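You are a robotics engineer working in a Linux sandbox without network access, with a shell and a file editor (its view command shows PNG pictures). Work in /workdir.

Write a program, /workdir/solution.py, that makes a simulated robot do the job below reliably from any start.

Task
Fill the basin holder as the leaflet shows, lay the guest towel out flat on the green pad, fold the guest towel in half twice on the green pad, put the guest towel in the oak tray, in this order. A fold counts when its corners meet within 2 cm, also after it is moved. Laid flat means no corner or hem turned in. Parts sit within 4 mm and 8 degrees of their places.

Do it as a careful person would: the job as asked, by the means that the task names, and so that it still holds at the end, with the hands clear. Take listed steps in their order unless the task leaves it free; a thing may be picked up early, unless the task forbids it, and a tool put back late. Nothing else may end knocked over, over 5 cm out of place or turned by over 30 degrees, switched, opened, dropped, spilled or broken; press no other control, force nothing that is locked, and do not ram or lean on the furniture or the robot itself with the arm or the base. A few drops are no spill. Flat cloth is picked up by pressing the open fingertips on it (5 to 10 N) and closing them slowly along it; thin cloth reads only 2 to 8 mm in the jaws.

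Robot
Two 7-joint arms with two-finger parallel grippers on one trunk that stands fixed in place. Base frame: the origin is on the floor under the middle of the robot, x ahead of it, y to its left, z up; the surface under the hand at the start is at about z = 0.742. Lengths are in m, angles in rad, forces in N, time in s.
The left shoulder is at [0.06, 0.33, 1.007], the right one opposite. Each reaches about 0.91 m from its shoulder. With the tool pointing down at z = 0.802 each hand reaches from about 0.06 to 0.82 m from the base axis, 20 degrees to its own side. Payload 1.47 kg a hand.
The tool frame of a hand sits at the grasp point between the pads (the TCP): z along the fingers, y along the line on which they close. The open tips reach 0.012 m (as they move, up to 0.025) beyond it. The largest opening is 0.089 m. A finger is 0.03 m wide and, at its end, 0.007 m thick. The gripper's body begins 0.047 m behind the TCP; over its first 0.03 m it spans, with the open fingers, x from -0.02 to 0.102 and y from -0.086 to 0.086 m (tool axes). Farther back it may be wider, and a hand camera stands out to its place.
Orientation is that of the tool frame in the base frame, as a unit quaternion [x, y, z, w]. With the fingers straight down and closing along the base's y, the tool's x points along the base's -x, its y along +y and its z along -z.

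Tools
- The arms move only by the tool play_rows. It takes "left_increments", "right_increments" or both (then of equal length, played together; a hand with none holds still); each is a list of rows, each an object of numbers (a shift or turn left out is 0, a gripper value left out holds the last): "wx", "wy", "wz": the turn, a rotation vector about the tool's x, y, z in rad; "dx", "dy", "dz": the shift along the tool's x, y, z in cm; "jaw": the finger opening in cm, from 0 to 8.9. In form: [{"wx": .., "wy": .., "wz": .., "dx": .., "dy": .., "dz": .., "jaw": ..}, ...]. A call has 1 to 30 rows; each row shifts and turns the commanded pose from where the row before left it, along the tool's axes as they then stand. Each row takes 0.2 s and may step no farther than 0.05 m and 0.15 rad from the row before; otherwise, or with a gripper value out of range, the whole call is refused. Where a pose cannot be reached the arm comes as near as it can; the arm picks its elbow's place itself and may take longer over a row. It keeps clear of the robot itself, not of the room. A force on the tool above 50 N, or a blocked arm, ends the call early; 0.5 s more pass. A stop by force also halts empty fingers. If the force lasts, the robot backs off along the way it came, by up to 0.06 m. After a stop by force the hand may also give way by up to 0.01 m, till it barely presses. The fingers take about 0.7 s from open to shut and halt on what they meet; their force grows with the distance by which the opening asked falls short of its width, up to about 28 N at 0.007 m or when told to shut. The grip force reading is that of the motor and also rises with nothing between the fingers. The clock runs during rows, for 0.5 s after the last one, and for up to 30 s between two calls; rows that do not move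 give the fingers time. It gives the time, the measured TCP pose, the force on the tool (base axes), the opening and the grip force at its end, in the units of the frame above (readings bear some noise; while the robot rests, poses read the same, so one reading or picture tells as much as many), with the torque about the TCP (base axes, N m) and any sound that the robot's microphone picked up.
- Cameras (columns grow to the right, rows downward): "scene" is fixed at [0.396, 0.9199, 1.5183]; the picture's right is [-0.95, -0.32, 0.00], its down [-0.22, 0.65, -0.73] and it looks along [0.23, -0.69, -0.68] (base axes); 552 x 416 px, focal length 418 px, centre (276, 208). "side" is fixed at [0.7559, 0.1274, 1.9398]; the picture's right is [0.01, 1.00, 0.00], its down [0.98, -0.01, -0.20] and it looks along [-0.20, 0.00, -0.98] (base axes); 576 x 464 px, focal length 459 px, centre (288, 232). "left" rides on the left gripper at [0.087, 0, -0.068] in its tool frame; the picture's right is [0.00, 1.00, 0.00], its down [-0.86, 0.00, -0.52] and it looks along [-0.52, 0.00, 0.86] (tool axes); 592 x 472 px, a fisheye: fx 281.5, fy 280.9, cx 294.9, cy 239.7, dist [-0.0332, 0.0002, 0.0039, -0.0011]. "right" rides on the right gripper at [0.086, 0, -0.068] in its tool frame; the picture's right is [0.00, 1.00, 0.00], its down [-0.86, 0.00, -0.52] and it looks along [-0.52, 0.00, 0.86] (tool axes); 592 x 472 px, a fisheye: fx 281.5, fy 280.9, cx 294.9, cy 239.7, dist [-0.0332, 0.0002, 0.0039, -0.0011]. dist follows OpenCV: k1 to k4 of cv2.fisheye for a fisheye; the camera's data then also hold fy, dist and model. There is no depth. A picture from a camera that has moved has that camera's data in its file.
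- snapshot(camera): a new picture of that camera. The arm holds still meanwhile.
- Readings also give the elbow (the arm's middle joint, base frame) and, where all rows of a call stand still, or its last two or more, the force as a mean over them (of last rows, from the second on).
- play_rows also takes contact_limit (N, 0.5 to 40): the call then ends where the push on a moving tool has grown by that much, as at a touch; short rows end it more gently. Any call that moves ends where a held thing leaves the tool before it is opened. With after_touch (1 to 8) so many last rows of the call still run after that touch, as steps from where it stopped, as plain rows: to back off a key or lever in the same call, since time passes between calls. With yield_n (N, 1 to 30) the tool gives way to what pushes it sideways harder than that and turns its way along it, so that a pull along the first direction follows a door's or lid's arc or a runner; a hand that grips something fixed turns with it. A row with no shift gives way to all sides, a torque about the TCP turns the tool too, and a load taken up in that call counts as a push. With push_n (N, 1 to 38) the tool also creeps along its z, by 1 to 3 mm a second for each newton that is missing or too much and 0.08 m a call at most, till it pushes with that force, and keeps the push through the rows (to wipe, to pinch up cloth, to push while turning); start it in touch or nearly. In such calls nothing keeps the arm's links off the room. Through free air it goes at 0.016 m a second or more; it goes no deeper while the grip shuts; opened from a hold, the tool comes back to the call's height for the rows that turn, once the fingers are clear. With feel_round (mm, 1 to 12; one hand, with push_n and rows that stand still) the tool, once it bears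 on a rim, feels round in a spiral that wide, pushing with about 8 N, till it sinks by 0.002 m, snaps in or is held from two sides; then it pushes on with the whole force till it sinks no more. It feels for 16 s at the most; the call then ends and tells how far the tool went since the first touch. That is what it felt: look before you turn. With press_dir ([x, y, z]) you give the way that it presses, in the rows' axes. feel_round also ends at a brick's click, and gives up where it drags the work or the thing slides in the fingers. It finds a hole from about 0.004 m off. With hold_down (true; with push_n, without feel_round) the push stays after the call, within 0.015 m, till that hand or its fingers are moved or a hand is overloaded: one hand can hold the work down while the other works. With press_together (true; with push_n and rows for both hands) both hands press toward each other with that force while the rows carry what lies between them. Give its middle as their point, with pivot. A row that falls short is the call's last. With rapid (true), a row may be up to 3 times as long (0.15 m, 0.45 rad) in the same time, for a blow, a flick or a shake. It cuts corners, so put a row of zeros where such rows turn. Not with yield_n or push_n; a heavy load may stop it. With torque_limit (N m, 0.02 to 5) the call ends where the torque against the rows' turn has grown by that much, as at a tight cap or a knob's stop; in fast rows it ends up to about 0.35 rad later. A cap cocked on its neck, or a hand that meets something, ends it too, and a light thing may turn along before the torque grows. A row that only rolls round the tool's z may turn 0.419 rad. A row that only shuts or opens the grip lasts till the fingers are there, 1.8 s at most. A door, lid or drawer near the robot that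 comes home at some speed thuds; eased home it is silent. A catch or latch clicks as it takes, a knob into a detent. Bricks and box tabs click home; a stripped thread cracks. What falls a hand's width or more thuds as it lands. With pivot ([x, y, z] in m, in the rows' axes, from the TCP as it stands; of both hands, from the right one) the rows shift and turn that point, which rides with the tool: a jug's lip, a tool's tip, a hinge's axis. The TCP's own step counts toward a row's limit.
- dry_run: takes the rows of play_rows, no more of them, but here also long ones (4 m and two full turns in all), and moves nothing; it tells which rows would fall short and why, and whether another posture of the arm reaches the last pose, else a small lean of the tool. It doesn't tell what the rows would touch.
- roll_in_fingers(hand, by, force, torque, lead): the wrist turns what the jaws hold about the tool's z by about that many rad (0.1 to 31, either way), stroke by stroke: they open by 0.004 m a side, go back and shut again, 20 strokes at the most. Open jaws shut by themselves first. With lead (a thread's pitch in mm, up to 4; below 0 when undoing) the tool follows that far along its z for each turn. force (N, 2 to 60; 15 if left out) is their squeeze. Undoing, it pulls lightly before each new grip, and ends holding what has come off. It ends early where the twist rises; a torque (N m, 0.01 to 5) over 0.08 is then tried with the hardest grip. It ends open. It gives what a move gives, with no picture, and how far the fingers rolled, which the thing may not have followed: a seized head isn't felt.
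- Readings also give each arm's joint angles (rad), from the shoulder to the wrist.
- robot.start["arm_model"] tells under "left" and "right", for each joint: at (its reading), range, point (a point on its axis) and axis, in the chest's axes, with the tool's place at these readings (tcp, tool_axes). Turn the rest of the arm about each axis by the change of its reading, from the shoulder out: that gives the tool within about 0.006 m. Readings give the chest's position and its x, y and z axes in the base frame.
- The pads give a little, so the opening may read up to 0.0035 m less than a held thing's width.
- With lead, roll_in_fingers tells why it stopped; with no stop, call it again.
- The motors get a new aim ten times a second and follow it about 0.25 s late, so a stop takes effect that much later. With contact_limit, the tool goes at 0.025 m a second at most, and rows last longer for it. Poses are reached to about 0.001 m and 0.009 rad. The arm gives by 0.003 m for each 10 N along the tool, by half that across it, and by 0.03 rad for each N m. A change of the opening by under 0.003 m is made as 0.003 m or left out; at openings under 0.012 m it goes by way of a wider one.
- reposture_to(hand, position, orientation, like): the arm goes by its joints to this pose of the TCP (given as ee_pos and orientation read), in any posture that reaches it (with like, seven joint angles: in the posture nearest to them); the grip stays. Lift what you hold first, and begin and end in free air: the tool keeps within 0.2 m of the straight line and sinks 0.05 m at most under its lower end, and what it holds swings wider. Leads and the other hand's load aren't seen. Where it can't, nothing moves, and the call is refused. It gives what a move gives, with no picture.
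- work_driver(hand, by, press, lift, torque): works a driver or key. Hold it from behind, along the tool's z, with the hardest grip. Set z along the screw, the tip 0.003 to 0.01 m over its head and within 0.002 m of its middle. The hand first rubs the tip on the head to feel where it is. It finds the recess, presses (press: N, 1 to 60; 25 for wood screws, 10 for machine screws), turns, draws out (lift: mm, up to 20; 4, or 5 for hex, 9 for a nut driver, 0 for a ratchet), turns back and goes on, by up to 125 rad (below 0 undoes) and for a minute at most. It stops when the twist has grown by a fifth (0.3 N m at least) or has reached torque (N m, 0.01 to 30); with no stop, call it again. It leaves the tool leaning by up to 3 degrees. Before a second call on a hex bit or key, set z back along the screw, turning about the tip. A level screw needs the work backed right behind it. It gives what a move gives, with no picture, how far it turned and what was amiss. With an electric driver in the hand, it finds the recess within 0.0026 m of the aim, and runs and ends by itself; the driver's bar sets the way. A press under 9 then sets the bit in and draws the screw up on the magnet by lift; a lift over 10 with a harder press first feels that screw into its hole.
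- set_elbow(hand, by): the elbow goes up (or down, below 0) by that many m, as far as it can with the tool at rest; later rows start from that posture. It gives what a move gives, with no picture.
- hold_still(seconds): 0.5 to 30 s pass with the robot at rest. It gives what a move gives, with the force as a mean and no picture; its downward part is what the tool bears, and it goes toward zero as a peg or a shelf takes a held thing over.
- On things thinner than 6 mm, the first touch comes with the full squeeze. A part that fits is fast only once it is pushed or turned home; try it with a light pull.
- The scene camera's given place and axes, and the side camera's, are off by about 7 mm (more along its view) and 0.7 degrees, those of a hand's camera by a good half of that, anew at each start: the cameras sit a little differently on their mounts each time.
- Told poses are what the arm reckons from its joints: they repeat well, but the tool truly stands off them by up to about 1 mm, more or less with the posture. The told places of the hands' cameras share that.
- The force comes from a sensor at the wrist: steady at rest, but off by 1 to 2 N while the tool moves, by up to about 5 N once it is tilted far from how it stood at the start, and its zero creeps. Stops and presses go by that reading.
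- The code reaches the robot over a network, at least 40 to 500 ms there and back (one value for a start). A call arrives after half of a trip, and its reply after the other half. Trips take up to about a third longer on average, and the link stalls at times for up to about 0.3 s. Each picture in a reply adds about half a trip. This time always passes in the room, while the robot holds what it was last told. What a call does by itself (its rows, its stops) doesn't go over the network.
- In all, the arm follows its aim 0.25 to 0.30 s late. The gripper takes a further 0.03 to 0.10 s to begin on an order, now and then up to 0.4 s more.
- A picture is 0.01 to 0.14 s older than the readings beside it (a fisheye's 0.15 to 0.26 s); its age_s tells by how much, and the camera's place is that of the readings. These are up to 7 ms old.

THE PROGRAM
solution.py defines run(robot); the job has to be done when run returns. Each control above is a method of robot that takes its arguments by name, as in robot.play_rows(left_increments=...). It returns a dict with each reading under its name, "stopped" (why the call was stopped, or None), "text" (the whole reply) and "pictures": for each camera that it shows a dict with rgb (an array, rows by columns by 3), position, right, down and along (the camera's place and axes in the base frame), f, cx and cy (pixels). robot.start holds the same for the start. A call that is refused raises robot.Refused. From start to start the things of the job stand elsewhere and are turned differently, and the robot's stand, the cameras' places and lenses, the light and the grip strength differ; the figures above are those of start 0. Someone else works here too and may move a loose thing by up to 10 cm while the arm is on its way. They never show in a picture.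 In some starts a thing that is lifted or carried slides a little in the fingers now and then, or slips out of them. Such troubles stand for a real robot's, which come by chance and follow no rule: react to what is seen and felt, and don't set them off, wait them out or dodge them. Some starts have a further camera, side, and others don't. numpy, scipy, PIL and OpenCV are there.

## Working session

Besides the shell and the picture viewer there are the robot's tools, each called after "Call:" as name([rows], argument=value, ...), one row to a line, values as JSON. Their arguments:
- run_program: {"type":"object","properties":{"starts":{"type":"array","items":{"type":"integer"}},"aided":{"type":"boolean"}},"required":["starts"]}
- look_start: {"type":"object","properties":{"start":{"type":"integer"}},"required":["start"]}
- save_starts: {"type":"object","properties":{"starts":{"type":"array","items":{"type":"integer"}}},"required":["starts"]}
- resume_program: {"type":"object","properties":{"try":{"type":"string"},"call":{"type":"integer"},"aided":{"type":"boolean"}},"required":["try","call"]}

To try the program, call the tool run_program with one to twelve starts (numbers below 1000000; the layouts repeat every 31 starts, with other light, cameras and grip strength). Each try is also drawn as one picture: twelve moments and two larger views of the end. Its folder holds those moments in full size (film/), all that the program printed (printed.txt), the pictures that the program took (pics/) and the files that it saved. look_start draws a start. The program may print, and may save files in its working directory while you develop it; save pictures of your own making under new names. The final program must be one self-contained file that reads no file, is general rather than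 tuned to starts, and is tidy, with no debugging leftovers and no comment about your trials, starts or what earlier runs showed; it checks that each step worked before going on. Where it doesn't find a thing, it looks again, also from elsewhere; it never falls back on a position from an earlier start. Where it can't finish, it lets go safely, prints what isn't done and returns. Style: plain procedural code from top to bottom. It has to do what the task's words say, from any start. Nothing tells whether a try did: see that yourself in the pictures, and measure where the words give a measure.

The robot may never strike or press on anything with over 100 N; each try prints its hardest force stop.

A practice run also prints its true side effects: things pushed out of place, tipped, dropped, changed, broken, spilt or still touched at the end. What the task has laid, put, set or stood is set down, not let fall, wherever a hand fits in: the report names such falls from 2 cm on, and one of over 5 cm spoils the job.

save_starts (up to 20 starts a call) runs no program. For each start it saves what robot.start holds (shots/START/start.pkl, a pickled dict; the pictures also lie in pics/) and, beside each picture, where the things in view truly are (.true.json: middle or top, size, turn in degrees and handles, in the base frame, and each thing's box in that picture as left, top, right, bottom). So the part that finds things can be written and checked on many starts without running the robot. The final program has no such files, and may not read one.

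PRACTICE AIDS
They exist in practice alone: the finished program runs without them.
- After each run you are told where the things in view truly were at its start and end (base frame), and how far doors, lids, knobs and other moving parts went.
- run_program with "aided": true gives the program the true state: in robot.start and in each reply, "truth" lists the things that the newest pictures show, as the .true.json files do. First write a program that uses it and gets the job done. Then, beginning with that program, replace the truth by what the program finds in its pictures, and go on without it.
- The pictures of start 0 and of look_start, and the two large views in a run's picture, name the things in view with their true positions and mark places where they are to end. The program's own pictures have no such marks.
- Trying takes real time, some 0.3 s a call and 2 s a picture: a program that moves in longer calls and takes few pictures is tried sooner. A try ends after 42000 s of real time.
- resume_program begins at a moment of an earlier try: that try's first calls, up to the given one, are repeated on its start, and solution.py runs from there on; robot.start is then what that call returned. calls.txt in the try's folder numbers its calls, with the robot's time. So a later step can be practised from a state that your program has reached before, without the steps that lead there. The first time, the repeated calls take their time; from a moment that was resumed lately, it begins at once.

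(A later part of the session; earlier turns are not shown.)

```bash
cd /workdir; cat dev/p3_holder.py
```

```text
# ---------------------------------------------------------------- planning grips

OVER_ALL = TABLE_Z + 0.122  # above every part, in the holder or not
OVER_HOLDER = TABLE_Z + 0.047
WIDE = 0.088


def hand_points(width):
    """Points on the hand's outside in the tool frame, at this opening."""
    tip, half = tip_reach(width), width / 2
    fingers = [(x, side * (half + y), tip - back) for x in (-0.016, 0, 0.016) for side in (1, -1)
               for y, back in ((0, 0), (0.008, 0), (0, 0.02), (0.014, 0.02), (0.026, 0.04), (0.041, 0.058))]
    body = [(x, y, -0.047) for x in np.linspace(-0.02, 0.102, 8)
            for y in np.linspace(-1, 1, 9) * (half + 0.041 if x < 0.03 else 0.05)]
    wrist = [(*(0.048 * heading(angle)), z) for angle in np.arange(12) * np.pi / 6 for z in (-0.08, -0.12, -0.16, -0.2, -0.25)]
    return np.array(fingers + body + wrist)


def clearance(points, *but):
    """How far these points keep from all things but those named."""
    return min([gap_to(name, frame, points).min() for name, frame in known["frames"].items() if name not in but] + [1.0])


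def best_pose(names, point, yaws, pitch, width, depth, facing=None):
    """The cheapest pose at this pitch that has the point so deep between the pads, and its cost; None if there is none.

    It keeps clear of all but the things named. Poses with the camera turned away from the place facing cost more."""
    best, least = None, np.inf
    for yaw in yaws:
        axes = tool(yaw, pitch)
        tcp = point - depth * axes[:, 2]
        roll = abs(roll_of("left", tcp, axes))
        if roll < 2.85 and in_reach("left", tcp, axes) and in_reach("left", tcp + 0.125 * UP, axes):
            points = placed((tcp, axes), hand_points(width))
            room = clearance(points, *names)
            cost = 0.03 * roll + 40 * max(0, 0.012 - room) + 0.5 * abs(pitch)
            cost += 0 if facing is None else max(0, heading(yaw) @ (point - facing)[:2])
            if room > 0.002 and points[:, 2].min() > level_at(point) and cost < least:
                best, least = (tcp, axes), cost
    return best, least


def grip_yaws(name, frame, narrow):
    """The turns of the hand in which it can hold a standing part."""
    if "rings" in THINGS[name]:
        return np.arange(24) * np.pi / 12
    return bearing(frame[1][:, 0]) + narrow * np.pi / 2 + np.array([0, np.pi])


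def grip_ways(name, goal, narrow):
    """The ways to bring a part into the frame goal: the hand's turns and its pitch at first, and the same at last."""
    frame, pitches = known["frames"][name], np.r_[0, np.arange(-0.3, 1.2, 0.1)]
    if not lies(frame):
        return [(grip_yaws(name, frame, narrow), pitch, grip_yaws(name, goal, narrow), pitch) for pitch in pitches]
    top = bearing(frame[1][:, 2])
    if lies(goal):
        return [([top + turn], pitch, [bearing(goal[1][:, 2]) + turn], pitch) for pitch in pitches for turn in (0, np.pi)]
    return [([top + turn], pitch, grip_yaws(name, goal, narrow), pitch + np.pi / 2 - turn)
            for turn, pitch in ((0, -0.35), (0, -0.5), (np.pi, 0.8), (np.pi, 0.95))]


def plan_move(name, goal, tips=False, narrow=False):
    """The poses for taking a part and for leaving it in the frame goal, and its width; or None.

    With tips it is held by its top between the fingertips; with narrow, by its narrow way."""
    thing, frame = THINGS[name], known["frames"][name]
    thickness, width, length = thing["size"]
    width = thickness if narrow else width
    height, depth = (length - 0.009, 0.016) if tips else (thing["grip"], 0.01)
    if lies(frame):
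        height = length / 2 if lies(goal) else min(height, length - 0.014)
    best, least = None, np.inf
    for yaws, pitch, last_yaws, last_pitch in grip_ways(name, goal, narrow):
        deep = max(depth, lies(frame) * (0.025 + (0.016 * abs(np.sin(pitch)) + 0.001 - thickness / 2) / np.cos(pitch)))
        take, cost = best_pose([name], placed(frame, height * UP), yaws, pitch, width + 0.02, deep)
        if cost < least and deep < 0.03:
            leave, more = best_pose([name], placed(goal, height * UP), last_yaws, last_pitch, width + 0.012, deep,
                                    known["frames"][HOLDER][0])
            if cost + more < least and inverse("left", *leave) is not None:
                best, least = (take, leave, width), cost + more
    return best


def seat_of(name):
    holder = known["frames"][HOLDER]
    return placed(holder, [THINGS[name]["socket"], 0, SOCKET_FLOOR]), holder[1]


def free_places(name, reach=0.52):
    """Bare places near the holder and at about this reach, the best first."""
    room = ndimage.distance_transform_edt(known["bare"]) * CELL
    for other, frame in known["frames"].items():
        if other != name:
            room = np.minimum(room, gap_to(other, frame, on_z(CELLS, TABLE_Z + 0.01)))
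    step = np.abs((np.abs(pad_local(CELLS)) - PAD_HALF).max(-1))
    merit = np.minimum(room, 0.08) - 0.1 * np.abs(np.linalg.norm(CELLS - shoulder("left")[:2], axis=-1) - reach)
    merit -= 0.03 * np.linalg.norm(CELLS - known["frames"][HOLDER][0][:2], axis=-1) + (step < 0.04) + (room < 0.04)
    places = []
    while len(places) < 12 and (not places or merit.max() > -0.5):
        places.append(CELLS[np.unravel_index(merit.argmax(), merit.shape)])
        merit[np.linalg.norm(CELLS - places[-1], axis=-1) < 0.05] = -9
    return places


# ---------------------------------------------------------------- finding the holder and the parts

def hover(point, axes, extra=0.0):
    """The pose straight over this one with the whole hand above all parts."""
    return point + UP * max(0.0, OVER_ALL + extra - placed((point, axes), hand_points(0.05))[:, 2].min()), axes


def rise(hands):
    """Lift empty hands above all parts and bring their elbows up."""
    sunk = [hand for hand in hands if abs(known["reply"][hand + "_joint angles"][2]) > 0.7]
    tops = {hand: hover(*known["aim"][hand], 0.05 * (hand in sunk)) for hand in hands}
    low = {hand: [top] for hand, top in tops.items() if top[0][2] > aimed(hand)[2] + 0.003}
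    if low:
        move(low, speed=0.12)
    for hand in sunk:
        if inverse(hand, *known["aim"][hand]) is not None:
            reposture(hand, *known["aim"][hand])


def side_views(turn=0):
    """Look over the table's left side from three places, other ones at each turn."""
    views = []
    for x, y, yaw, lean in ((0.62, 0.24, 0.0, 0.45), (0.53, 0.47, 0.0, 0.45), (0.45, 0.38, -1.2, 0.2)):
        rise(["left"])
        point = np.array([x, y, 1.06]) + 0.05 * at(heading(2.0 * turn) * (turn > 0), 0)
        go({"left": [(point, tool(yaw + 0.5 * np.sin(2.0 * turn), lean))]}, jaw=WIDE, rest=2)
        views.append(look("left"))
    return views


def close_view(point, axes):
    """Look at a point from just above all parts, with the fingers wide open."""
    rise(["left"])
    go({"left": [hover(point - 0.08 * axes[:, 2], axes)]}, jaw=WIDE, rest=3)
    return look("left")


def holder_view():
    """Look at the holder across its length, so that no part in it hides another."""
    middle, axes = known["frames"][HOLDER]
    return close_view(*leaning("left", at(middle, OVER_ALL - 0.02), easy_yaw("left", middle, bearing(axes[:, 1]))))


def note(name, frame):
    """Keep a thing's frame. With the holder's go those of the parts in it, and the place where it belongs."""
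    if name == HOLDER:
        frame = at(frame[0], np.clip(frame[0][2], TABLE_Z, PAD_Z)), frame[1]
        if HOLDER not in known["frames"] or np.linalg.norm(frame[0] - known["frames"][HOLDER][0]) > 0.025:
            known["home"] = frame
    known["frames"][name] = frame
    known["frames"].update({part: seat_of(part) for part in known["seated"]})


def track(name, views, reach=0.2):
    """Bring a thing's frame up to date, seeking it within reach if it has moved. Gives how far it was off, or None."""
    old = known["frames"][name]
    frame, match = fit(name, views, old, on_table(name, old), (0.003, 0.002, 0.001))
    dbg("track", name, frame[0] - old[0], round(match, 2))  #DBG
    if match < (0.72 if name == HOLDER else 0.6):
        other = locate(name, views, cells_near(old[0], reach), max(0.72, match + 0.15))
        if other is None and match < 0.55:
            return None
        frame = other or frame
    note(name, frame)
    marks = np.diag(THINGS[name]["size"]) / 2
    return np.linalg.norm(placed(frame, marks) - placed(old, marks), axis=1).max()


def is_seated(name, views):
    """Whether the views show this part standing at the bottom of its socket."""
    seat = seat_of(name)
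    frame, match = fit(name, views, seat, 0.001 * np.eye(6)[:2], (0.003, 0.002, 0.001))
    dbg("seated?", name, frame[0] - seat[0], round(match, 2), round(float(shows_tint(name, views, frame)), 2))  #DBG
    return match > 0.75 - 0.3 * shows_tint(name, views, frame) and np.linalg.norm(frame[0] - seat[0]) < 0.005


def take_stock(views=()):
    """Find the holder and the parts, looking again from elsewhere for those that are missed."""
    cells, views = cells_near(pad_point(0.03, 0.36), 0.43), list(views)
    for turn in range(3):
        views += side_views(turn) if turn or not views else []
        map_table(views)
        if HOLDER not in known["frames"] or track(HOLDER, views, 0.4) is None:
            holder = locate(HOLDER, views, cells)
            if holder is None:
                continue
            note(HOLDER, holder)
        known["seated"] = [name for name in PARTS if is_seated(name, views)]
        for name in PARTS:
            known["frames"].pop(name, None)
            frame = seat_of(name) if name in known["seated"] else locate(name, views, cells)
            if name in known["seated"] or frame and gap_to(HOLDER, known["frames"][HOLDER], frame[0] + 0.01 * UP) > -0.005:
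                note(name, frame)
        dbg_truth("stock")  #DBG
        if all(name in known["frames"] for name in PARTS):
            return
    if HOLDER not in known["frames"]:
        raise Trouble("the holder was not found")


# ---------------------------------------------------------------- filling the holder

def take_part(name, goal, **way):
    """Look at a part from close by and grip it. Gives the tool axes for leaving it in the frame goal."""
    for _ in range(4):
        plan = plan_move(name, goal, **way)
        if plan is None:
            raise Trouble("there is no way to grip the %s" % name)
        (point, axes), leave, width = plan
        dbg("plan", name, [(p[0], round(bearing(p[1][:, 0]), 2), round(np.arcsin(p[1][2, 0]), 2)) for p in plan[:2]])  #DBG
        before, view = known["frames"][name], close_view(point, axes)
        off = track(name, [view])
        if off is None:
            raise Trouble("the %s is no longer where it was" % name)
        if off < 0.006:
            break
    else:
        raise Trouble("the %s does not stay in its place" % name)
    frame = known["frames"][name]
    point, axes = placed(frame, within(before, point)), frame[1] @ before[1].T @ axes
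    go({"left": [hover(point, axes)]}, jaw=min(WIDE, width + 0.02), speed=0.12, rest=1)
    go({"left": [at(point, min(aimed("left")[2], point[2] + 0.04))]}, speed=0.1)
    if not move({"left": [point]}, contact_limit=6.0) and aimed("left")[2] > point[2] + 0.004:
        raise Trouble("the fingers met something on their way to the %s" % name)
    set_jaws(["left"], 0.0)
    if not -0.005 - 0.01 * ("label" in THINGS[name] and "rings" in THINGS[name]) < opening("left") - width < 0.004:
        raise Trouble("the fingers missed the %s" % name)
    known["held"] = dict(name=name, width=opening("left") + 0.001, offset=within(pose("left"), frame[0]) * [1, 0, 1],
                         turn=axes.T @ frame[1], leave=leave[1])
    del known["frames"][name]
    look("left"); dbg_truth("gripped %.4f" % opening("left"), name)  #DBG
    return leave[1]


def still_held():
    return "held" in known and opening("left") > 0.6 * known["held"]["width"]


def pose_for(foot, axes):
    """The hand's pose with these axes that has the held part's foot at this point."""
    return foot - axes @ known["held"]["offset"], axes


def carry_over(xy, axes):
    """Lift the held part no higher than the things on its way ask for, and bring its foot over this place."""
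    name, (point, now) = known["held"]["name"], known["aim"]["left"]
    if lies(held_frame()):
        go({"left": [at(point, OVER_ALL + 0.09)]}, speed=0.1)
        go({"left": [pose_for(at(xy, OVER_ALL + 0.03), axes)]}, speed=0.15, rest=3)
        return
    start = held_frame((point, now))[0]
    end = pose_for(at(xy, start[2]), axes)
    turn = roll_of("left", *end) + outward("left", end[0]) - roll_of("left", point, now) - outward("left", point)
    radius, height = THINGS[name]["size"][1] / 2, THINGS[name]["size"][2]
    outside = np.concatenate([ring(radius, z, np.arange(12) * np.pi / 6)[0] for z in (0, height / 2, height)])
    for z in (OVER_HOLDER, TABLE_Z + 0.065, TABLE_Z + 0.1, OVER_ALL):
        way = [pose_for(at(start[:2] + share * (xy - start[:2]), z), spin(share * turn * UP) @ now)
               for share in np.linspace(0, 1, 25)]
        rooms = [clearance(np.r_[placed(stop, hand_points(known["held"]["width"])), placed(held_frame(stop), outside)])
                 for stop in way]
        if min(rooms) > max(0.006, min(0.013, 0.9 * rooms[0], 0.9 * rooms[-1])):
            break
    dbg("carry at", round(z - TABLE_Z, 3), round(min(rooms), 3))  #DBG
    go({"left": [at(point, way[0][0][2])]}, speed=0.07)
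    go({"left": way[6:-1:6] + [pose_for(at(xy, z), axes)]}, speed=0.15, ease=True, rest=3)
    if not still_held():
        raise Trouble("the %s slipped out of the fingers" % name)


def lower_till_touch(z, limit):
    """Lower the held part till it bears on something, its foot no farther than to z. Tells whether it does."""
    move({"left": [aimed("left", (z - held_frame()[0][2]) * UP)]}, speed=0.02, contact_limit=limit)
    return "changed by as much" in (known["reply"]["stopped"] or "")


def open_and_rise():
    """Let go of the part that stands in place, and lift the hand off it."""
    set_jaws(["left"], min(WIDE, known.pop("held")["width"] + 0.012))
    go({"left": [aimed("left", 0.025 * UP)]}, speed=0.06)
    rise(["left"])


def set_down(foot, axes):
    """Leave the held part on a free place."""
    carry_over(foot[:2], axes)
    go({"left": [pose_for(foot + 0.03 * UP, axes)]}, speed=0.1)
    lower_till_touch(foot[2] - 0.012, 3.0)
    open_and_rise()


def aim_at_socket(name, axes):
    """Bring the held part's foot just over its socket by sight. The tool axes are given in the holder's frame."""
    for _ in range(4):
        off = track(HOLDER, [look("left")])
        dbg_truth("aim", HOLDER)  #DBG
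        if off is None:
            raise Trouble("the holder is no longer where it was")
        seat, holder_axes = seat_of(name)
        if off > 0.008:
            carry_over(seat[:2], holder_axes @ axes)
            continue
        z = held_frame()[0][2]
        go({"left": [pose_for(at(seat, level), holder_axes @ axes) for level in (z, OVER_HOLDER)]}, speed=0.08, rest=3)
        if z < TABLE_Z + 0.07:
            return
    raise Trouble("the holder does not stay in its place")


def insert(name, axes):
    """Carry the held part over its socket, and push it home."""
    carry_over(seat_of(name)[0][:2], axes)
    axes = known["frames"][HOLDER][1].T @ axes
    for twist in (0.0, 0.035, -0.035):
        aim_at_socket(name, spin(twist * UP) @ axes)
        floor = seat_of(name)[0][2]
        lower_till_touch(floor - 0.008, 6.0)
        look("left"); dbg_truth("pushed %.4f" % (held_frame()[0][2] - floor), name)  #DBG
        if held_frame()[0][2] > floor + 0.011 and still_held():
            play({"left": [{"dz": 0.0}] * 10}, push_n=8.0, feel_round=4.0, press_dir=(-pose("left")[1][2]).tolist())
            known["aim"]["left"] = pose("left")
            dbg_truth("felt %.4f" % (held_frame()[0][2] - floor), name)  #DBG
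        if floor + 0.002 < held_frame()[0][2] < floor + 0.017 and still_held():
            lower_till_touch(floor - 0.006, 8.0)
        if not still_held() or held_frame()[0][2] < floor + 0.015:
            open_and_rise()
            return
        go({"left": [aimed("left", 0.015 * UP)]}, speed=0.04, rest=3)
    raise Trouble("the %s does not go into its socket" % name)


def move_aside(name):
    """Bring a part to where it can be gripped for its socket: it lies, or it is hemmed in or far away."""
    if lies(known["frames"][name]):
        moves = [(upright(xy, outward("left", xy)), {}) for xy in free_places(name, 0.62)]
        moves += [(fallen(name, xy, outward("left", xy) + turn), {}) for xy in free_places(name) for turn in (1.8, -1.8)]
    else:
        moves = [(upright(xy, outward("left", xy)), dict(tips=tips, narrow=narrow))
                 for tips in (False, True) for narrow in (False, True) for xy in free_places(name)]
    for goal, way in moves:
        if plan_move(name, goal, **way):
            set_down(goal[0], take_part(name, goal, **way))
            return
    raise Trouble("there is no way to grip the %s" % name)


def put_in_holder(name):
    """One try at bringing a part into its socket, or at least to where it can be gripped for that."""
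    if name not in known["frames"]:
        raise Trouble("the %s was not found" % name)
    if lies(known["frames"][name]) or plan_move(name, seat_of(name)) is None:
        move_aside(name)
        take_stock()
        return
    insert(name, take_part(name, seat_of(name)))
    known["seated"].append(name)
    note(name, seat_of(name))
    views = [holder_view()]
    dbg_truth("released", name)  #DBG
    if track(HOLDER, views) is None or not is_seated(name, views):
        raise Trouble("the %s is not seen in its socket" % name)


def free_the_hand():
    """After a mishap: set down what the left hand still holds, or else open it and lift it."""
    known["aim"]["left"] = pose("left")
    if still_held():
        held = known["held"]
        xy = free_places(held["name"])[0]
        axes = tool(outward("left", xy), np.arcsin(held["leave"][2, 0]))
        set_down(at(xy, level_at(xy) + lies((None, axes @ held["turn"])) * THINGS[held["name"]]["size"][0] / 2), axes)
    else:
        known.pop("held", None)
        set_jaws(["left"], min(WIDE, opening("left") + 0.012))
    rise(["left"])


def fill_holder(views=()):
    """Look at the holder, and put the parts that it lacks in their sockets in the leaflet's order."""
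    take_stock(views)
    mishap = False
    for _ in range(18):
        try:
            if mishap:
                free_the_hand()
                take_stock()
            missing, mishap = [name for name in PARTS if name not in known["seated"]], False
            if not missing:
                return
            put_in_holder(missing[0])
        except Trouble as trouble:
            print("Trying again, as", trouble)
            dbg("TROUBLE", trouble)  #DBG
            mishap = True
    raise Trouble("not all parts could be put in the holder")


# ---------------------------------------------------------------- making room on the pad

def holder_side():
    """How far to the left of the pad's middle the holder begins."""
    length, width, _ = THINGS[HOLDER]["size"]
    corners = [(a * length / 2, b * width / 2, 0) for a in (1, -1) for b in (1, -1)]
    return pad_local(placed(known["frames"][HOLDER], corners))[:, 1].min()


def holder_grip():
    """The pose that has the holder's end between the pads."""
    frame = known["frames"][HOLDER]
    yaws = bearing(frame[1][:, 0]) + np.array([0, np.pi])
    grip, _ = min((best_pose([HOLDER, SOAP], placed(frame, [0.108, 0, 0.027]), yaws, pitch, WIDE, 0.002)
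                   for pitch in np.arange(-0.3, 0.8, 0.1)), key=lambda result: result[1])
    if grip is None:
        raise Trouble("there is no way to grip the holder")
    return grip


def slide_holder(shift):
    """Grip the holder and slide it by this much."""
    before, grip = known["frames"][HOLDER], holder_grip()
    dbg("slide", shift, holder_side(), grip[0])  #DBG
    if (track(HOLDER, [close_view(*grip)]) or 1.0) > 0.012:
        raise Trouble("the holder is no longer where it was")
    frame = known["frames"][HOLDER]
    point, axes = placed(frame, within(before, grip[0])), frame[1] @ before[1].T @ grip[1]
    go({"left": [hover(point, axes), point + 0.04 * UP]}, speed=0.1)
    go({"left": [point]}, contact_limit=6.0)
    set_jaws(["left"], 0.0)
    if abs(opening("left") - THINGS[HOLDER]["size"][1]) < 0.005:
        move({"left": [point + 0.0015 * UP, point + at(shift, 0.0015), point + at(shift, 0)]}, speed=0.02, contact_limit=20.0)
        known["frames"][HOLDER] = frame[0] + at(pose("left")[0] - point, 0), frame[1]
        note(HOLDER, known["frames"][HOLDER])
    set_jaws(["left"], WIDE)
    rise(["left"])
    dbg_truth("slid", HOLDER)  #DBG


def shift_off_pad():
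    """The shift of the holder that leaves the towel room on the pad."""
    return max(0.0, 0.238 - holder_side()) * pad_axes()[:, 1]


def shift_home():
    """The shift that brings the holder back to its place."""
    return (known["home"][0] - known["frames"][HOLDER][0])[:2]


def settle_holder(wanted_shift, slack):
    """Slide the holder till the shift that is still wanted is within slack, and see that it is still full."""
    for _ in range(4):
        fill_holder()
        if np.linalg.norm(wanted_shift()) <= slack:
            return
        try:
            slide_holder(wanted_shift())
        except Trouble as trouble:
            print("Trying again, as", trouble)
            dbg("TROUBLE", trouble)  #DBG
            free_the_hand()
    raise Trouble("the holder could not be slid to its place")
```

```bash
cd /workdir; sed -n 1,330p dev/p4_towel.py
```

```text
# ---------------------------------------------------------------- seeing the towel

def towel_colour(view):
    strength = view["red"] + view["blue"]
    core = ndimage.binary_opening(view["free"] & (strength > 0.72) & (view["blue"] > 0.3), iterations=2)
    return ndimage.binary_propagation(core, mask=view["free"] & (strength > 0.5) & (view["blue"] > 0.2))


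def towel_cells(views, z):
    """The cells of the table's map at the height z that are towel in a view and bare in none."""
    cloth, bare = np.zeros(CELLS.shape[:2], bool), np.zeros(CELLS.shape[:2], bool)
    for view in views:
        pixels, mask = project(view, on_z(CELLS, z)), towel_colour(view)
        cloth |= sample(mask, pixels) > 0.5
        bare |= sample(view["free"] & ~mask & (view["light"] > 4.0), pixels) > 0.5
    return ndimage.binary_fill_holes(largest(ndimage.binary_opening(cloth & ~bare, iterations=1)))


def lookout(hand, middle):
    """The pose from which this hand's camera sees the table round middle."""
    return at(middle + [0, SIDE[hand] * 0.21], 0.98), tool(-SIDE[hand] * np.pi / 2, 0.42)


def survey(hands=HANDS, middle=None, layers=1):
    """Raise the hands given, look at the towel with them, and give its cells."""
    middle = known["spot"] if middle is None else middle
    rise(hands)
    go({hand: [lookout(hand, middle)] for hand in hands}, jaw=WIDE, rest=2)
    cells = towel_cells([look(hand) for hand in hands], PAD_Z + (layers - 0.3) * LAYER)
    dbg_map(cells)  #DBG
    return cells


def outline_of(cells):
    """The outline of these cells, anticlockwise, as points one cell apart."""
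    if cells.sum() * CELL ** 2 < 0.005:
        raise Trouble("the towel is not in view")
    line = max(cv2.findContours(cells.astype(np.uint8), cv2.RETR_EXTERNAL, cv2.CHAIN_APPROX_NONE)[0], key=len)[:, 0]
    line = ndimage.gaussian_filter1d(CELLS[line[:, 1], line[:, 0]], 1.2, axis=0, mode="wrap")
    if cv2.contourArea(line.astype(np.float32), oriented=True) < 0:
        line = line[::-1]
    run = np.r_[0, np.cumsum(np.linalg.norm(np.diff(line, axis=0), axis=1))]
    return np.stack([np.interp(np.arange(0, run[-1], CELL), run, line[:, k]) for k in (0, 1)], -1)


def tips_of(cells):
    """The outline's corners: each one's place, its angle, and the ways and straight lengths of its two edges."""
    line = outline_of(cells)
    forth, back = np.roll(line, -10, 0) - line, np.roll(line, 10, 0) - line
    angles = (bearing(back.T) - bearing(forth.T)) % (2 * np.pi)
    tips = []
    for index in np.flatnonzero((angles < 2.35) & (angles == ndimage.minimum_filter1d(angles, 17, mode="wrap"))):
        tip, feet = {"place": line[index]}, []
        for name, sense in (("forth", 1), ("back", -1)):
            edge = line[(index + sense * np.arange(3, 100)) % len(line)]
            tip[name] = unit(edge[12:20].mean(0) - edge[:6].mean(0))
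            off = np.abs((edge - edge[:20].mean(0)) @ across(tip[name])) > 0.004 + 0.25 * CELL * np.arange(len(edge))
            tip[name + "_length"] = CELL * (3 + np.argmax(np.r_[off, True]))
            feet.append(edge[:6].mean(0) @ across(tip[name]) - sense * CELL / 2)
        meeting = np.linalg.lstsq([across(tip["forth"]), across(tip["back"])], feet, rcond=None)[0]
        if np.linalg.norm(meeting - tip["place"]) < 0.01:
            tip["place"] = meeting
        tip["angle"] = (bearing(tip["back"]) - bearing(tip["forth"])) % (2 * np.pi)
        tip["inward"] = heading(bearing(tip["forth"]) + tip["angle"] / 2)
        tips.append(tip)
    return tips


def squareness(tip):
    """From 0 to 1: how much a tip looks like a corner of the cloth."""
    return np.exp(-((tip["angle"] - np.pi / 2) / 0.5) ** 2) * min(1, min(tip["forth_length"], tip["back_length"]) / 0.05)


def rectangle_of(cells):
    """The middle of the cells' bounding rectangle, the way of its long side (leftward) and its two lengths."""
    middle, size, degrees = cv2.minAreaRect(outline_of(cells).astype(np.float32))
    way = heading(np.radians(degrees + (90 if size[0] < size[1] else 0)))
    return np.array(middle), way * np.sign(way[1]), max(size) + CELL, min(size) + CELL


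def corners_of(cells, along):
    """The outline's four corners, by hand and by sense: 1 for the far ones, -1 for the near ones."""
    line = np.r_[outline_of(cells), np.reshape([tip["place"] for tip in tips_of(cells)], (-1, 2))]
    return {(hand, sense): line[np.argmax(line @ (SIDE[hand] * along - sense * across(along)))]
            for hand in HANDS for sense in (1, -1)}


def breadths(cells, way):
    """How broad the cells are across this way, strip by strip, leaving out both ends."""
    run = CELLS[cells] @ way
    inner = np.arange(run.min() + 0.04, run.max() - 0.04, 0.01)
    return np.array([np.maximum(0, 1 - np.abs(run - middle) / 0.012).sum() for middle in inner]) * CELL ** 2 / 0.012


def lies_flat(cells):
    """Whether the towel has its full length and width everywhere, which no turned corner or hem leaves it."""
    _, along, long, short = rectangle_of(cells)
    if long < TOWEL_LONG - 0.02 or short < TOWEL_SHORT - 0.02:
        return False
    corners = corners_of(cells, along)
    lengths = [np.linalg.norm(corners["left", sense] - corners["right", sense]) for sense in (1, -1)]
    widths = [np.linalg.norm(corners[hand, 1] - corners[hand, -1]) for hand in HANDS]
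    dbg("flat?", np.array(lengths), np.array(widths), np.array([breadths(cells, across(along)).min(), breadths(cells, along).min()]), np.array([long, short]))  #DBG
    return (min(*lengths, *breadths(cells, across(along))) > TOWEL_LONG - 0.012
            and min(*widths, *breadths(cells, along)) > TOWEL_SHORT - 0.011)


def share_of(cells):
    """How much of the towel's full area these cells cover."""
    return cells.sum() * CELL ** 2 / (TOWEL_LONG * TOWEL_SHORT)


def is_packet(cells):
    _, _, long, short = rectangle_of(cells)
    return long < PACKET + 0.05 and cells.sum() * CELL ** 2 > 0.87 * long * short


# ---------------------------------------------------------------- handling cloth

PINCH, HEM_PINCH = 0.06, 0.045  # the openings from which cloth is pinched at a tip, and at a hem
INSET = 0.021  # how far from a corner its hem is pinched
SPRING = 0.043  # how far beyond the fingers a pinched hem comes down
PINCHED = 0.0031  # what the jaws read for each layer between them
TIPS = 0.024  # how far the shut fingertips stand beyond the TCP


def holds_cloth(hand):
    return 0.0012 < opening(hand) < 0.04


def off_the_rim(places, width):
    """Whether a pinch from this opening at these places cannot catch the tray's rim."""
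    return gap_to(TRAY, known["frames"][TRAY], on_z(places[..., :2], PAD_Z)) > width / 2 + 0.015


def standing(hand, place, axes, width):
    """The pose with the fingertips at this place, or None. Beyond the upright reach it leans, along the pads' faces."""
    sense = np.sign(axes[:2, 0] @ heading(outward(hand, place)))
    for lean in sense * np.arange(0, 0.58, 0.05):
        leant = axes @ spin([0, lean, 0])
        point = place - tip_reach(width) * leant[:, 2] + 0.014 * leant[:, 0] * np.clip(lean / 0.1, -1, 1)
        if in_reach(hand, point, leant):
            lowest = at(point, point[2] - place[2] + PAD_Z + 0.003), leant
            clear = clearance(placed(lowest, hand_points(width))) > 0.002 and off_the_rim(place, width)
            return (point, leant) if clear else None
    return None


def pinch(poses, width, sweeps):
    """Press the open fingertips down from these poses and shut them slowly, each hand shifting by its sweep meanwhile.

    Tells whether they all hold cloth."""
    go({hand: [(at(point, max(point[2] + 0.02, min(aimed(hand)[2], 0.88))), axes)] for hand, (point, axes) in poses.items()},
       jaw=width, rest=1)
    go({hand: [point + 0.012 * UP, point] for hand, (point, _) in poses.items()}, speed=0.15)
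    rows, widths = {}, np.arange(width, 0.001, -0.0036)[1:]
    for hand, (_, axes) in poses.items():
        dx, dy, _ = (100 * axes.T @ at(sweeps[hand], 0) / len(widths)).tolist()
        rows[hand] = [dict(dx=dx + 0.06 * (-1) ** k, dy=dy, jaw=100 * float(now) * (now > 0.012)) for k, now in enumerate(widths)]
    play({hand: [{"dz": 0.0}] * 3 + part + [{"dz": 0.0}] * 2 for hand, part in rows.items()}, push_n=7.0)
    known["aim"].update({hand: pose(hand) for hand in poses})
    dbg_state("shut", list(poses))  #DBG
    move({hand: [aimed(hand, 0.02 * UP)] for hand in poses}, speed=0.1)
    if not all(holds_cloth(hand) for hand in poses): dbg("MISSED", list(poses))  #DBG
    return all(holds_cloth(hand) for hand in poses)


def top_pose(hand, cells, point, yaw, layers):
    """The pose nearest to a point that has both fingertips on the cloth, or None."""
    places = CELLS[cells & (np.linalg.norm(CELLS - point, axis=-1) < 0.09) & off_the_rim(CELLS, PINCH)]
    if not len(places):
        return None
    feet = np.array([a * heading(yaw) + b * across(heading(yaw))
                     for a in (-0.013, 0, 0.013) for b in (-PINCH / 2 - 0.006, 0, PINCH / 2 + 0.006)])
    misses = (~cells[cell_of(places[:, None] + feet)]).sum(1)
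    place = places[np.argmin(0.02 * misses + np.linalg.norm(places - point, axis=1))]
    return standing(hand, at(place, PAD_Z + 0.014 + layers * LAYER), tool(yaw), PINCH)


def hem_pose(hand, point, inward, yaw, width=HEM_PINCH, layers=1):
    """The pose with one fingertip on the pad just outside a hem and the other on the cloth, or None."""
    thickness = layers * (LAYER - 0.0005)
    tilt = np.arcsin(thickness / width)
    place = at(point + inward * (width / 2 * np.cos(tilt) - 0.003), PAD_Z + thickness / 2 + 0.008)
    return standing(hand, place, tool(yaw, tilt, bearing(inward)), width)


def pinch_hems(grips, width=HEM_PINCH, layers=1):
    """Pinch the hem at each hand's (point, way inward, yaw): the outer finger sweeps it against the inner one.

    Gives how much farther along the hem each hand holds it than asked, as a leaning hand does."""
    poses = {hand: hem_pose(hand, *grip, width, layers) for hand, grip in grips.items()}
    if None in poses.values():
        raise Trouble("a hem of the towel is out of reach")
    if not pinch(poses, width, {hand: grip[1] * width / 2 for hand, grip in grips.items()}):
        raise Trouble("a pinch caught no cloth")
    return {hand: (placed(poses[hand], TIPS * UP)[:2] - point) @ heading(yaw) for hand, (point, _, yaw) in grips.items()}


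def pinch_tip(hand, cells, tips):
    """Pinch the first of these tips that the hand can get at, in one way after the other. Gives how far in the hold is."""
    for tip in tips:
        place, inward = tip["place"], tip["inward"]
        yaw = easy_yaw(hand, place, bearing(across(inward)))
        ways = [(hem_pose(hand, place, inward, yaw, PINCH, 1.3), inward * PINCH / 2),
                (top_pose(hand, cells, place, outward(hand, place), 2), np.zeros(2)),
                (hem_pose(hand, place, inward, yaw, PINCH, 2.6), inward * PINCH / 2)]
        for way, sweep in ways:
            dbg("tip", place, round(tip["angle"], 2), way and way[0], sweep)  #DBG
            if way and pinch({hand: way}, PINCH, {hand: sweep}):
                return 0.01 + np.linalg.norm(way[0][:2] + 0.7 * sweep - place)
    raise Trouble("no tip of the towel could be pinched")


def corner_grip(hand, corner, edge, sense):
    """The grip on the hem that runs from this corner along edge; sense is 1 for a far hem and -1 for a near one."""
    return corner + INSET * edge, -SIDE[hand] * sense * across(edge), bearing(edge)


def carry(ways, **options):
    """A move with the towel in these hands."""
    go(ways, **options)
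    if not all(holds_cloth(hand) for hand in ways):
        raise Trouble("the towel slipped out of the fingers")


def both_ends(middle, span):
    return {hand: middle + SIDE[hand] * known["along"] * span / 2 for hand in HANDS}


def draw_taut(most):
    """Draw the hands apart till the cloth between them pulls, up to the span given. Gives the span."""
    along = at(known["along"], 0)
    more = most - (aimed("left") - aimed("right")) @ along
    move({hand: [aimed(hand, SIDE[hand] * along * more / 2)] for hand in HANDS}, speed=0.025, contact_limit=2.5)
    dbg_state("taut")  #DBG
    if not all(holds_cloth(hand) for hand in HANDS):
        raise Trouble("the towel slipped out of the fingers")
    return (aimed("left") - aimed("right")) @ along


def hang_and_lay(middle, full, yaws, way, z):
    """Hang the towel taut between the hands, which hold it about full apart, and lay it down behind them.

    They move along way and end on both sides of middle, at the height z. Gives how far apart they are."""
    hang = TOWEL_SHORT - SPRING + 0.006
    starts = both_ends(middle - way * (hang + 0.07), full - 0.035)
    carry({hand: [aimed(hand, 0.03 * UP), leaning(hand, at(starts[hand], PAD_Z + TIPS + hang + 0.03), yaws[hand])]
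           for hand in HANDS}, speed=0.2, rest=2)
    span = draw_taut(full + 0.015)
    carry({hand: [leaning(hand, at(end - 0.03 * way, z + 0.03), yaws[hand]), leaning(hand, at(end, z), yaws[hand])]
           for hand, end in both_ends(middle, span - 0.003).items()}, speed=0.14)
    dbg_state("laid %.3f of %.3f" % (span, full))  #DBG
    return span


def sweep_off(hands, way):
    """Let go of pinched hems, and brush them out along way."""
    set_jaws(hands, 0.022)
    go({hand: [aimed(hand, at(0.02 * way, 0))] for hand in hands}, jaw=0.06, speed=0.05)
    move({hand: [aimed(hand, at(0.045 * way, 0)), aimed(hand, at(0.055 * way, 0.04))] for hand in hands}, speed=0.08)


def let_go():
    """Put down on the pad whatever cloth the hands hold, open them and lift them."""
    known["aim"] = {hand: pose(hand) for hand in HANDS}
    high = [hand for hand in HANDS if "spot" in known and holds_cloth(hand) and aimed(hand)[2] > 0.83]
    if high:
        ends = both_ends(known["spot"] - 0.08 * known["far"], 0.28)
        ways = {hand: [leaning(hand, at(ends[hand], 0.815), bearing(known["aim"][hand][1][:, 0]))] for hand in high}
        for hand in set(HANDS) - set(high):
            set_jaws([hand], 0.05)
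            rise([hand])
            ways[hand] = [parked(hand)]
        move(ways, speed=0.15)
    set_jaws(HANDS, 0.05)
    rise(HANDS)


def parked(hand):
    """A pose that is out of the other hand's way."""
    return at(pad_point(0, 0) * [0, 1] + [0.45, SIDE[hand] * 0.42], 1.02), tool(-SIDE[hand] * np.pi / 2)


# ---------------------------------------------------------------- laying the towel flat

def inward_yaws():
    return {hand: bearing(-SIDE[hand] * known["along"]) for hand in HANDS}


def lay_long_edge(insets, yaws, sense):
    """Lay the towel on its spot by the long edge in the hands, which goes to the far side if sense is 1."""
    way = sense * known["far"]
    middle = known["spot"] + way * (TOWEL_SHORT / 2 - SPRING + 0.009) + known["along"] * (insets["right"] - insets["left"]) / 2
    hang_and_lay(middle, TOWEL_LONG - insets["left"] - insets["right"], yaws, way, PAD_Z + TIPS + LAYER + 0.01)
    sweep_off(HANDS, way)


def drape(length):
    """Let the towel hang from the right hand, no longer than length, and lay it on the pad with its tail to the right."""
    top, yaw = PAD_Z + TIPS + length, bearing(known["far"])
    start, end = (known["spot"] + side * known["along"] for side in (-0.16, 0.1))
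    stops = at(aimed("right"), top), at(start, top), at(end, max(top - 0.26, 0.82)), at(end, 0.81)
    go({"left": [parked("left")]})
    carry({"right": [leaning("right", stop, yaw) for stop in stops]}, speed=0.2)
    set_jaws(["right"], 0.05)


def pluck(cells):
    """Pinch the top layer of a folded or stray towel, at its loose corner if that can be, and drape it over the pad."""
    middle, along, _, _ = rectangle_of(cells)
    along = along * np.sign(along @ (known["along"] + known["far"]))
    corner = corners_of(cells, along)["left", -1]
    go({"left": [parked("left")]})
    for place in (corner - 0.025 * (along + across(along)), (corner + middle) / 2, middle, middle - 0.05 * along):
        way = top_pose("right", cells, place, outward("right", place), 6)
        dbg("pluck", place, way and way[0])  #DBG
        if way and pinch({"right": way}, PINCH, {"right": np.zeros(2)}):
            return drape(TOWEL_LONG + 0.05)
    raise Trouble("the towel's top layer could not be pinched")


def shake_out(cells, swappers):
    """Open a heap: hang it by a tip, then by its diagonal, then by a long edge, for which one hand takes a new hold."""
    spot, along, far = known["spot"], known["along"], known["far"]
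    diagonal, middle = np.hypot(TOWEL_LONG, TOWEL_SHORT), CELLS[cells].mean(0)
    go({"left": [parked("left")]})
    insets = {"right": pinch_tip("right", cells, sorted(tips_of(cells), key=lambda tip: (
        0.25 * (tip["place"] - middle) @ along + 0.03 * tip["angle"] - np.linalg.norm(tip["place"] - middle) - 0.04 * squareness(tip))))}
```

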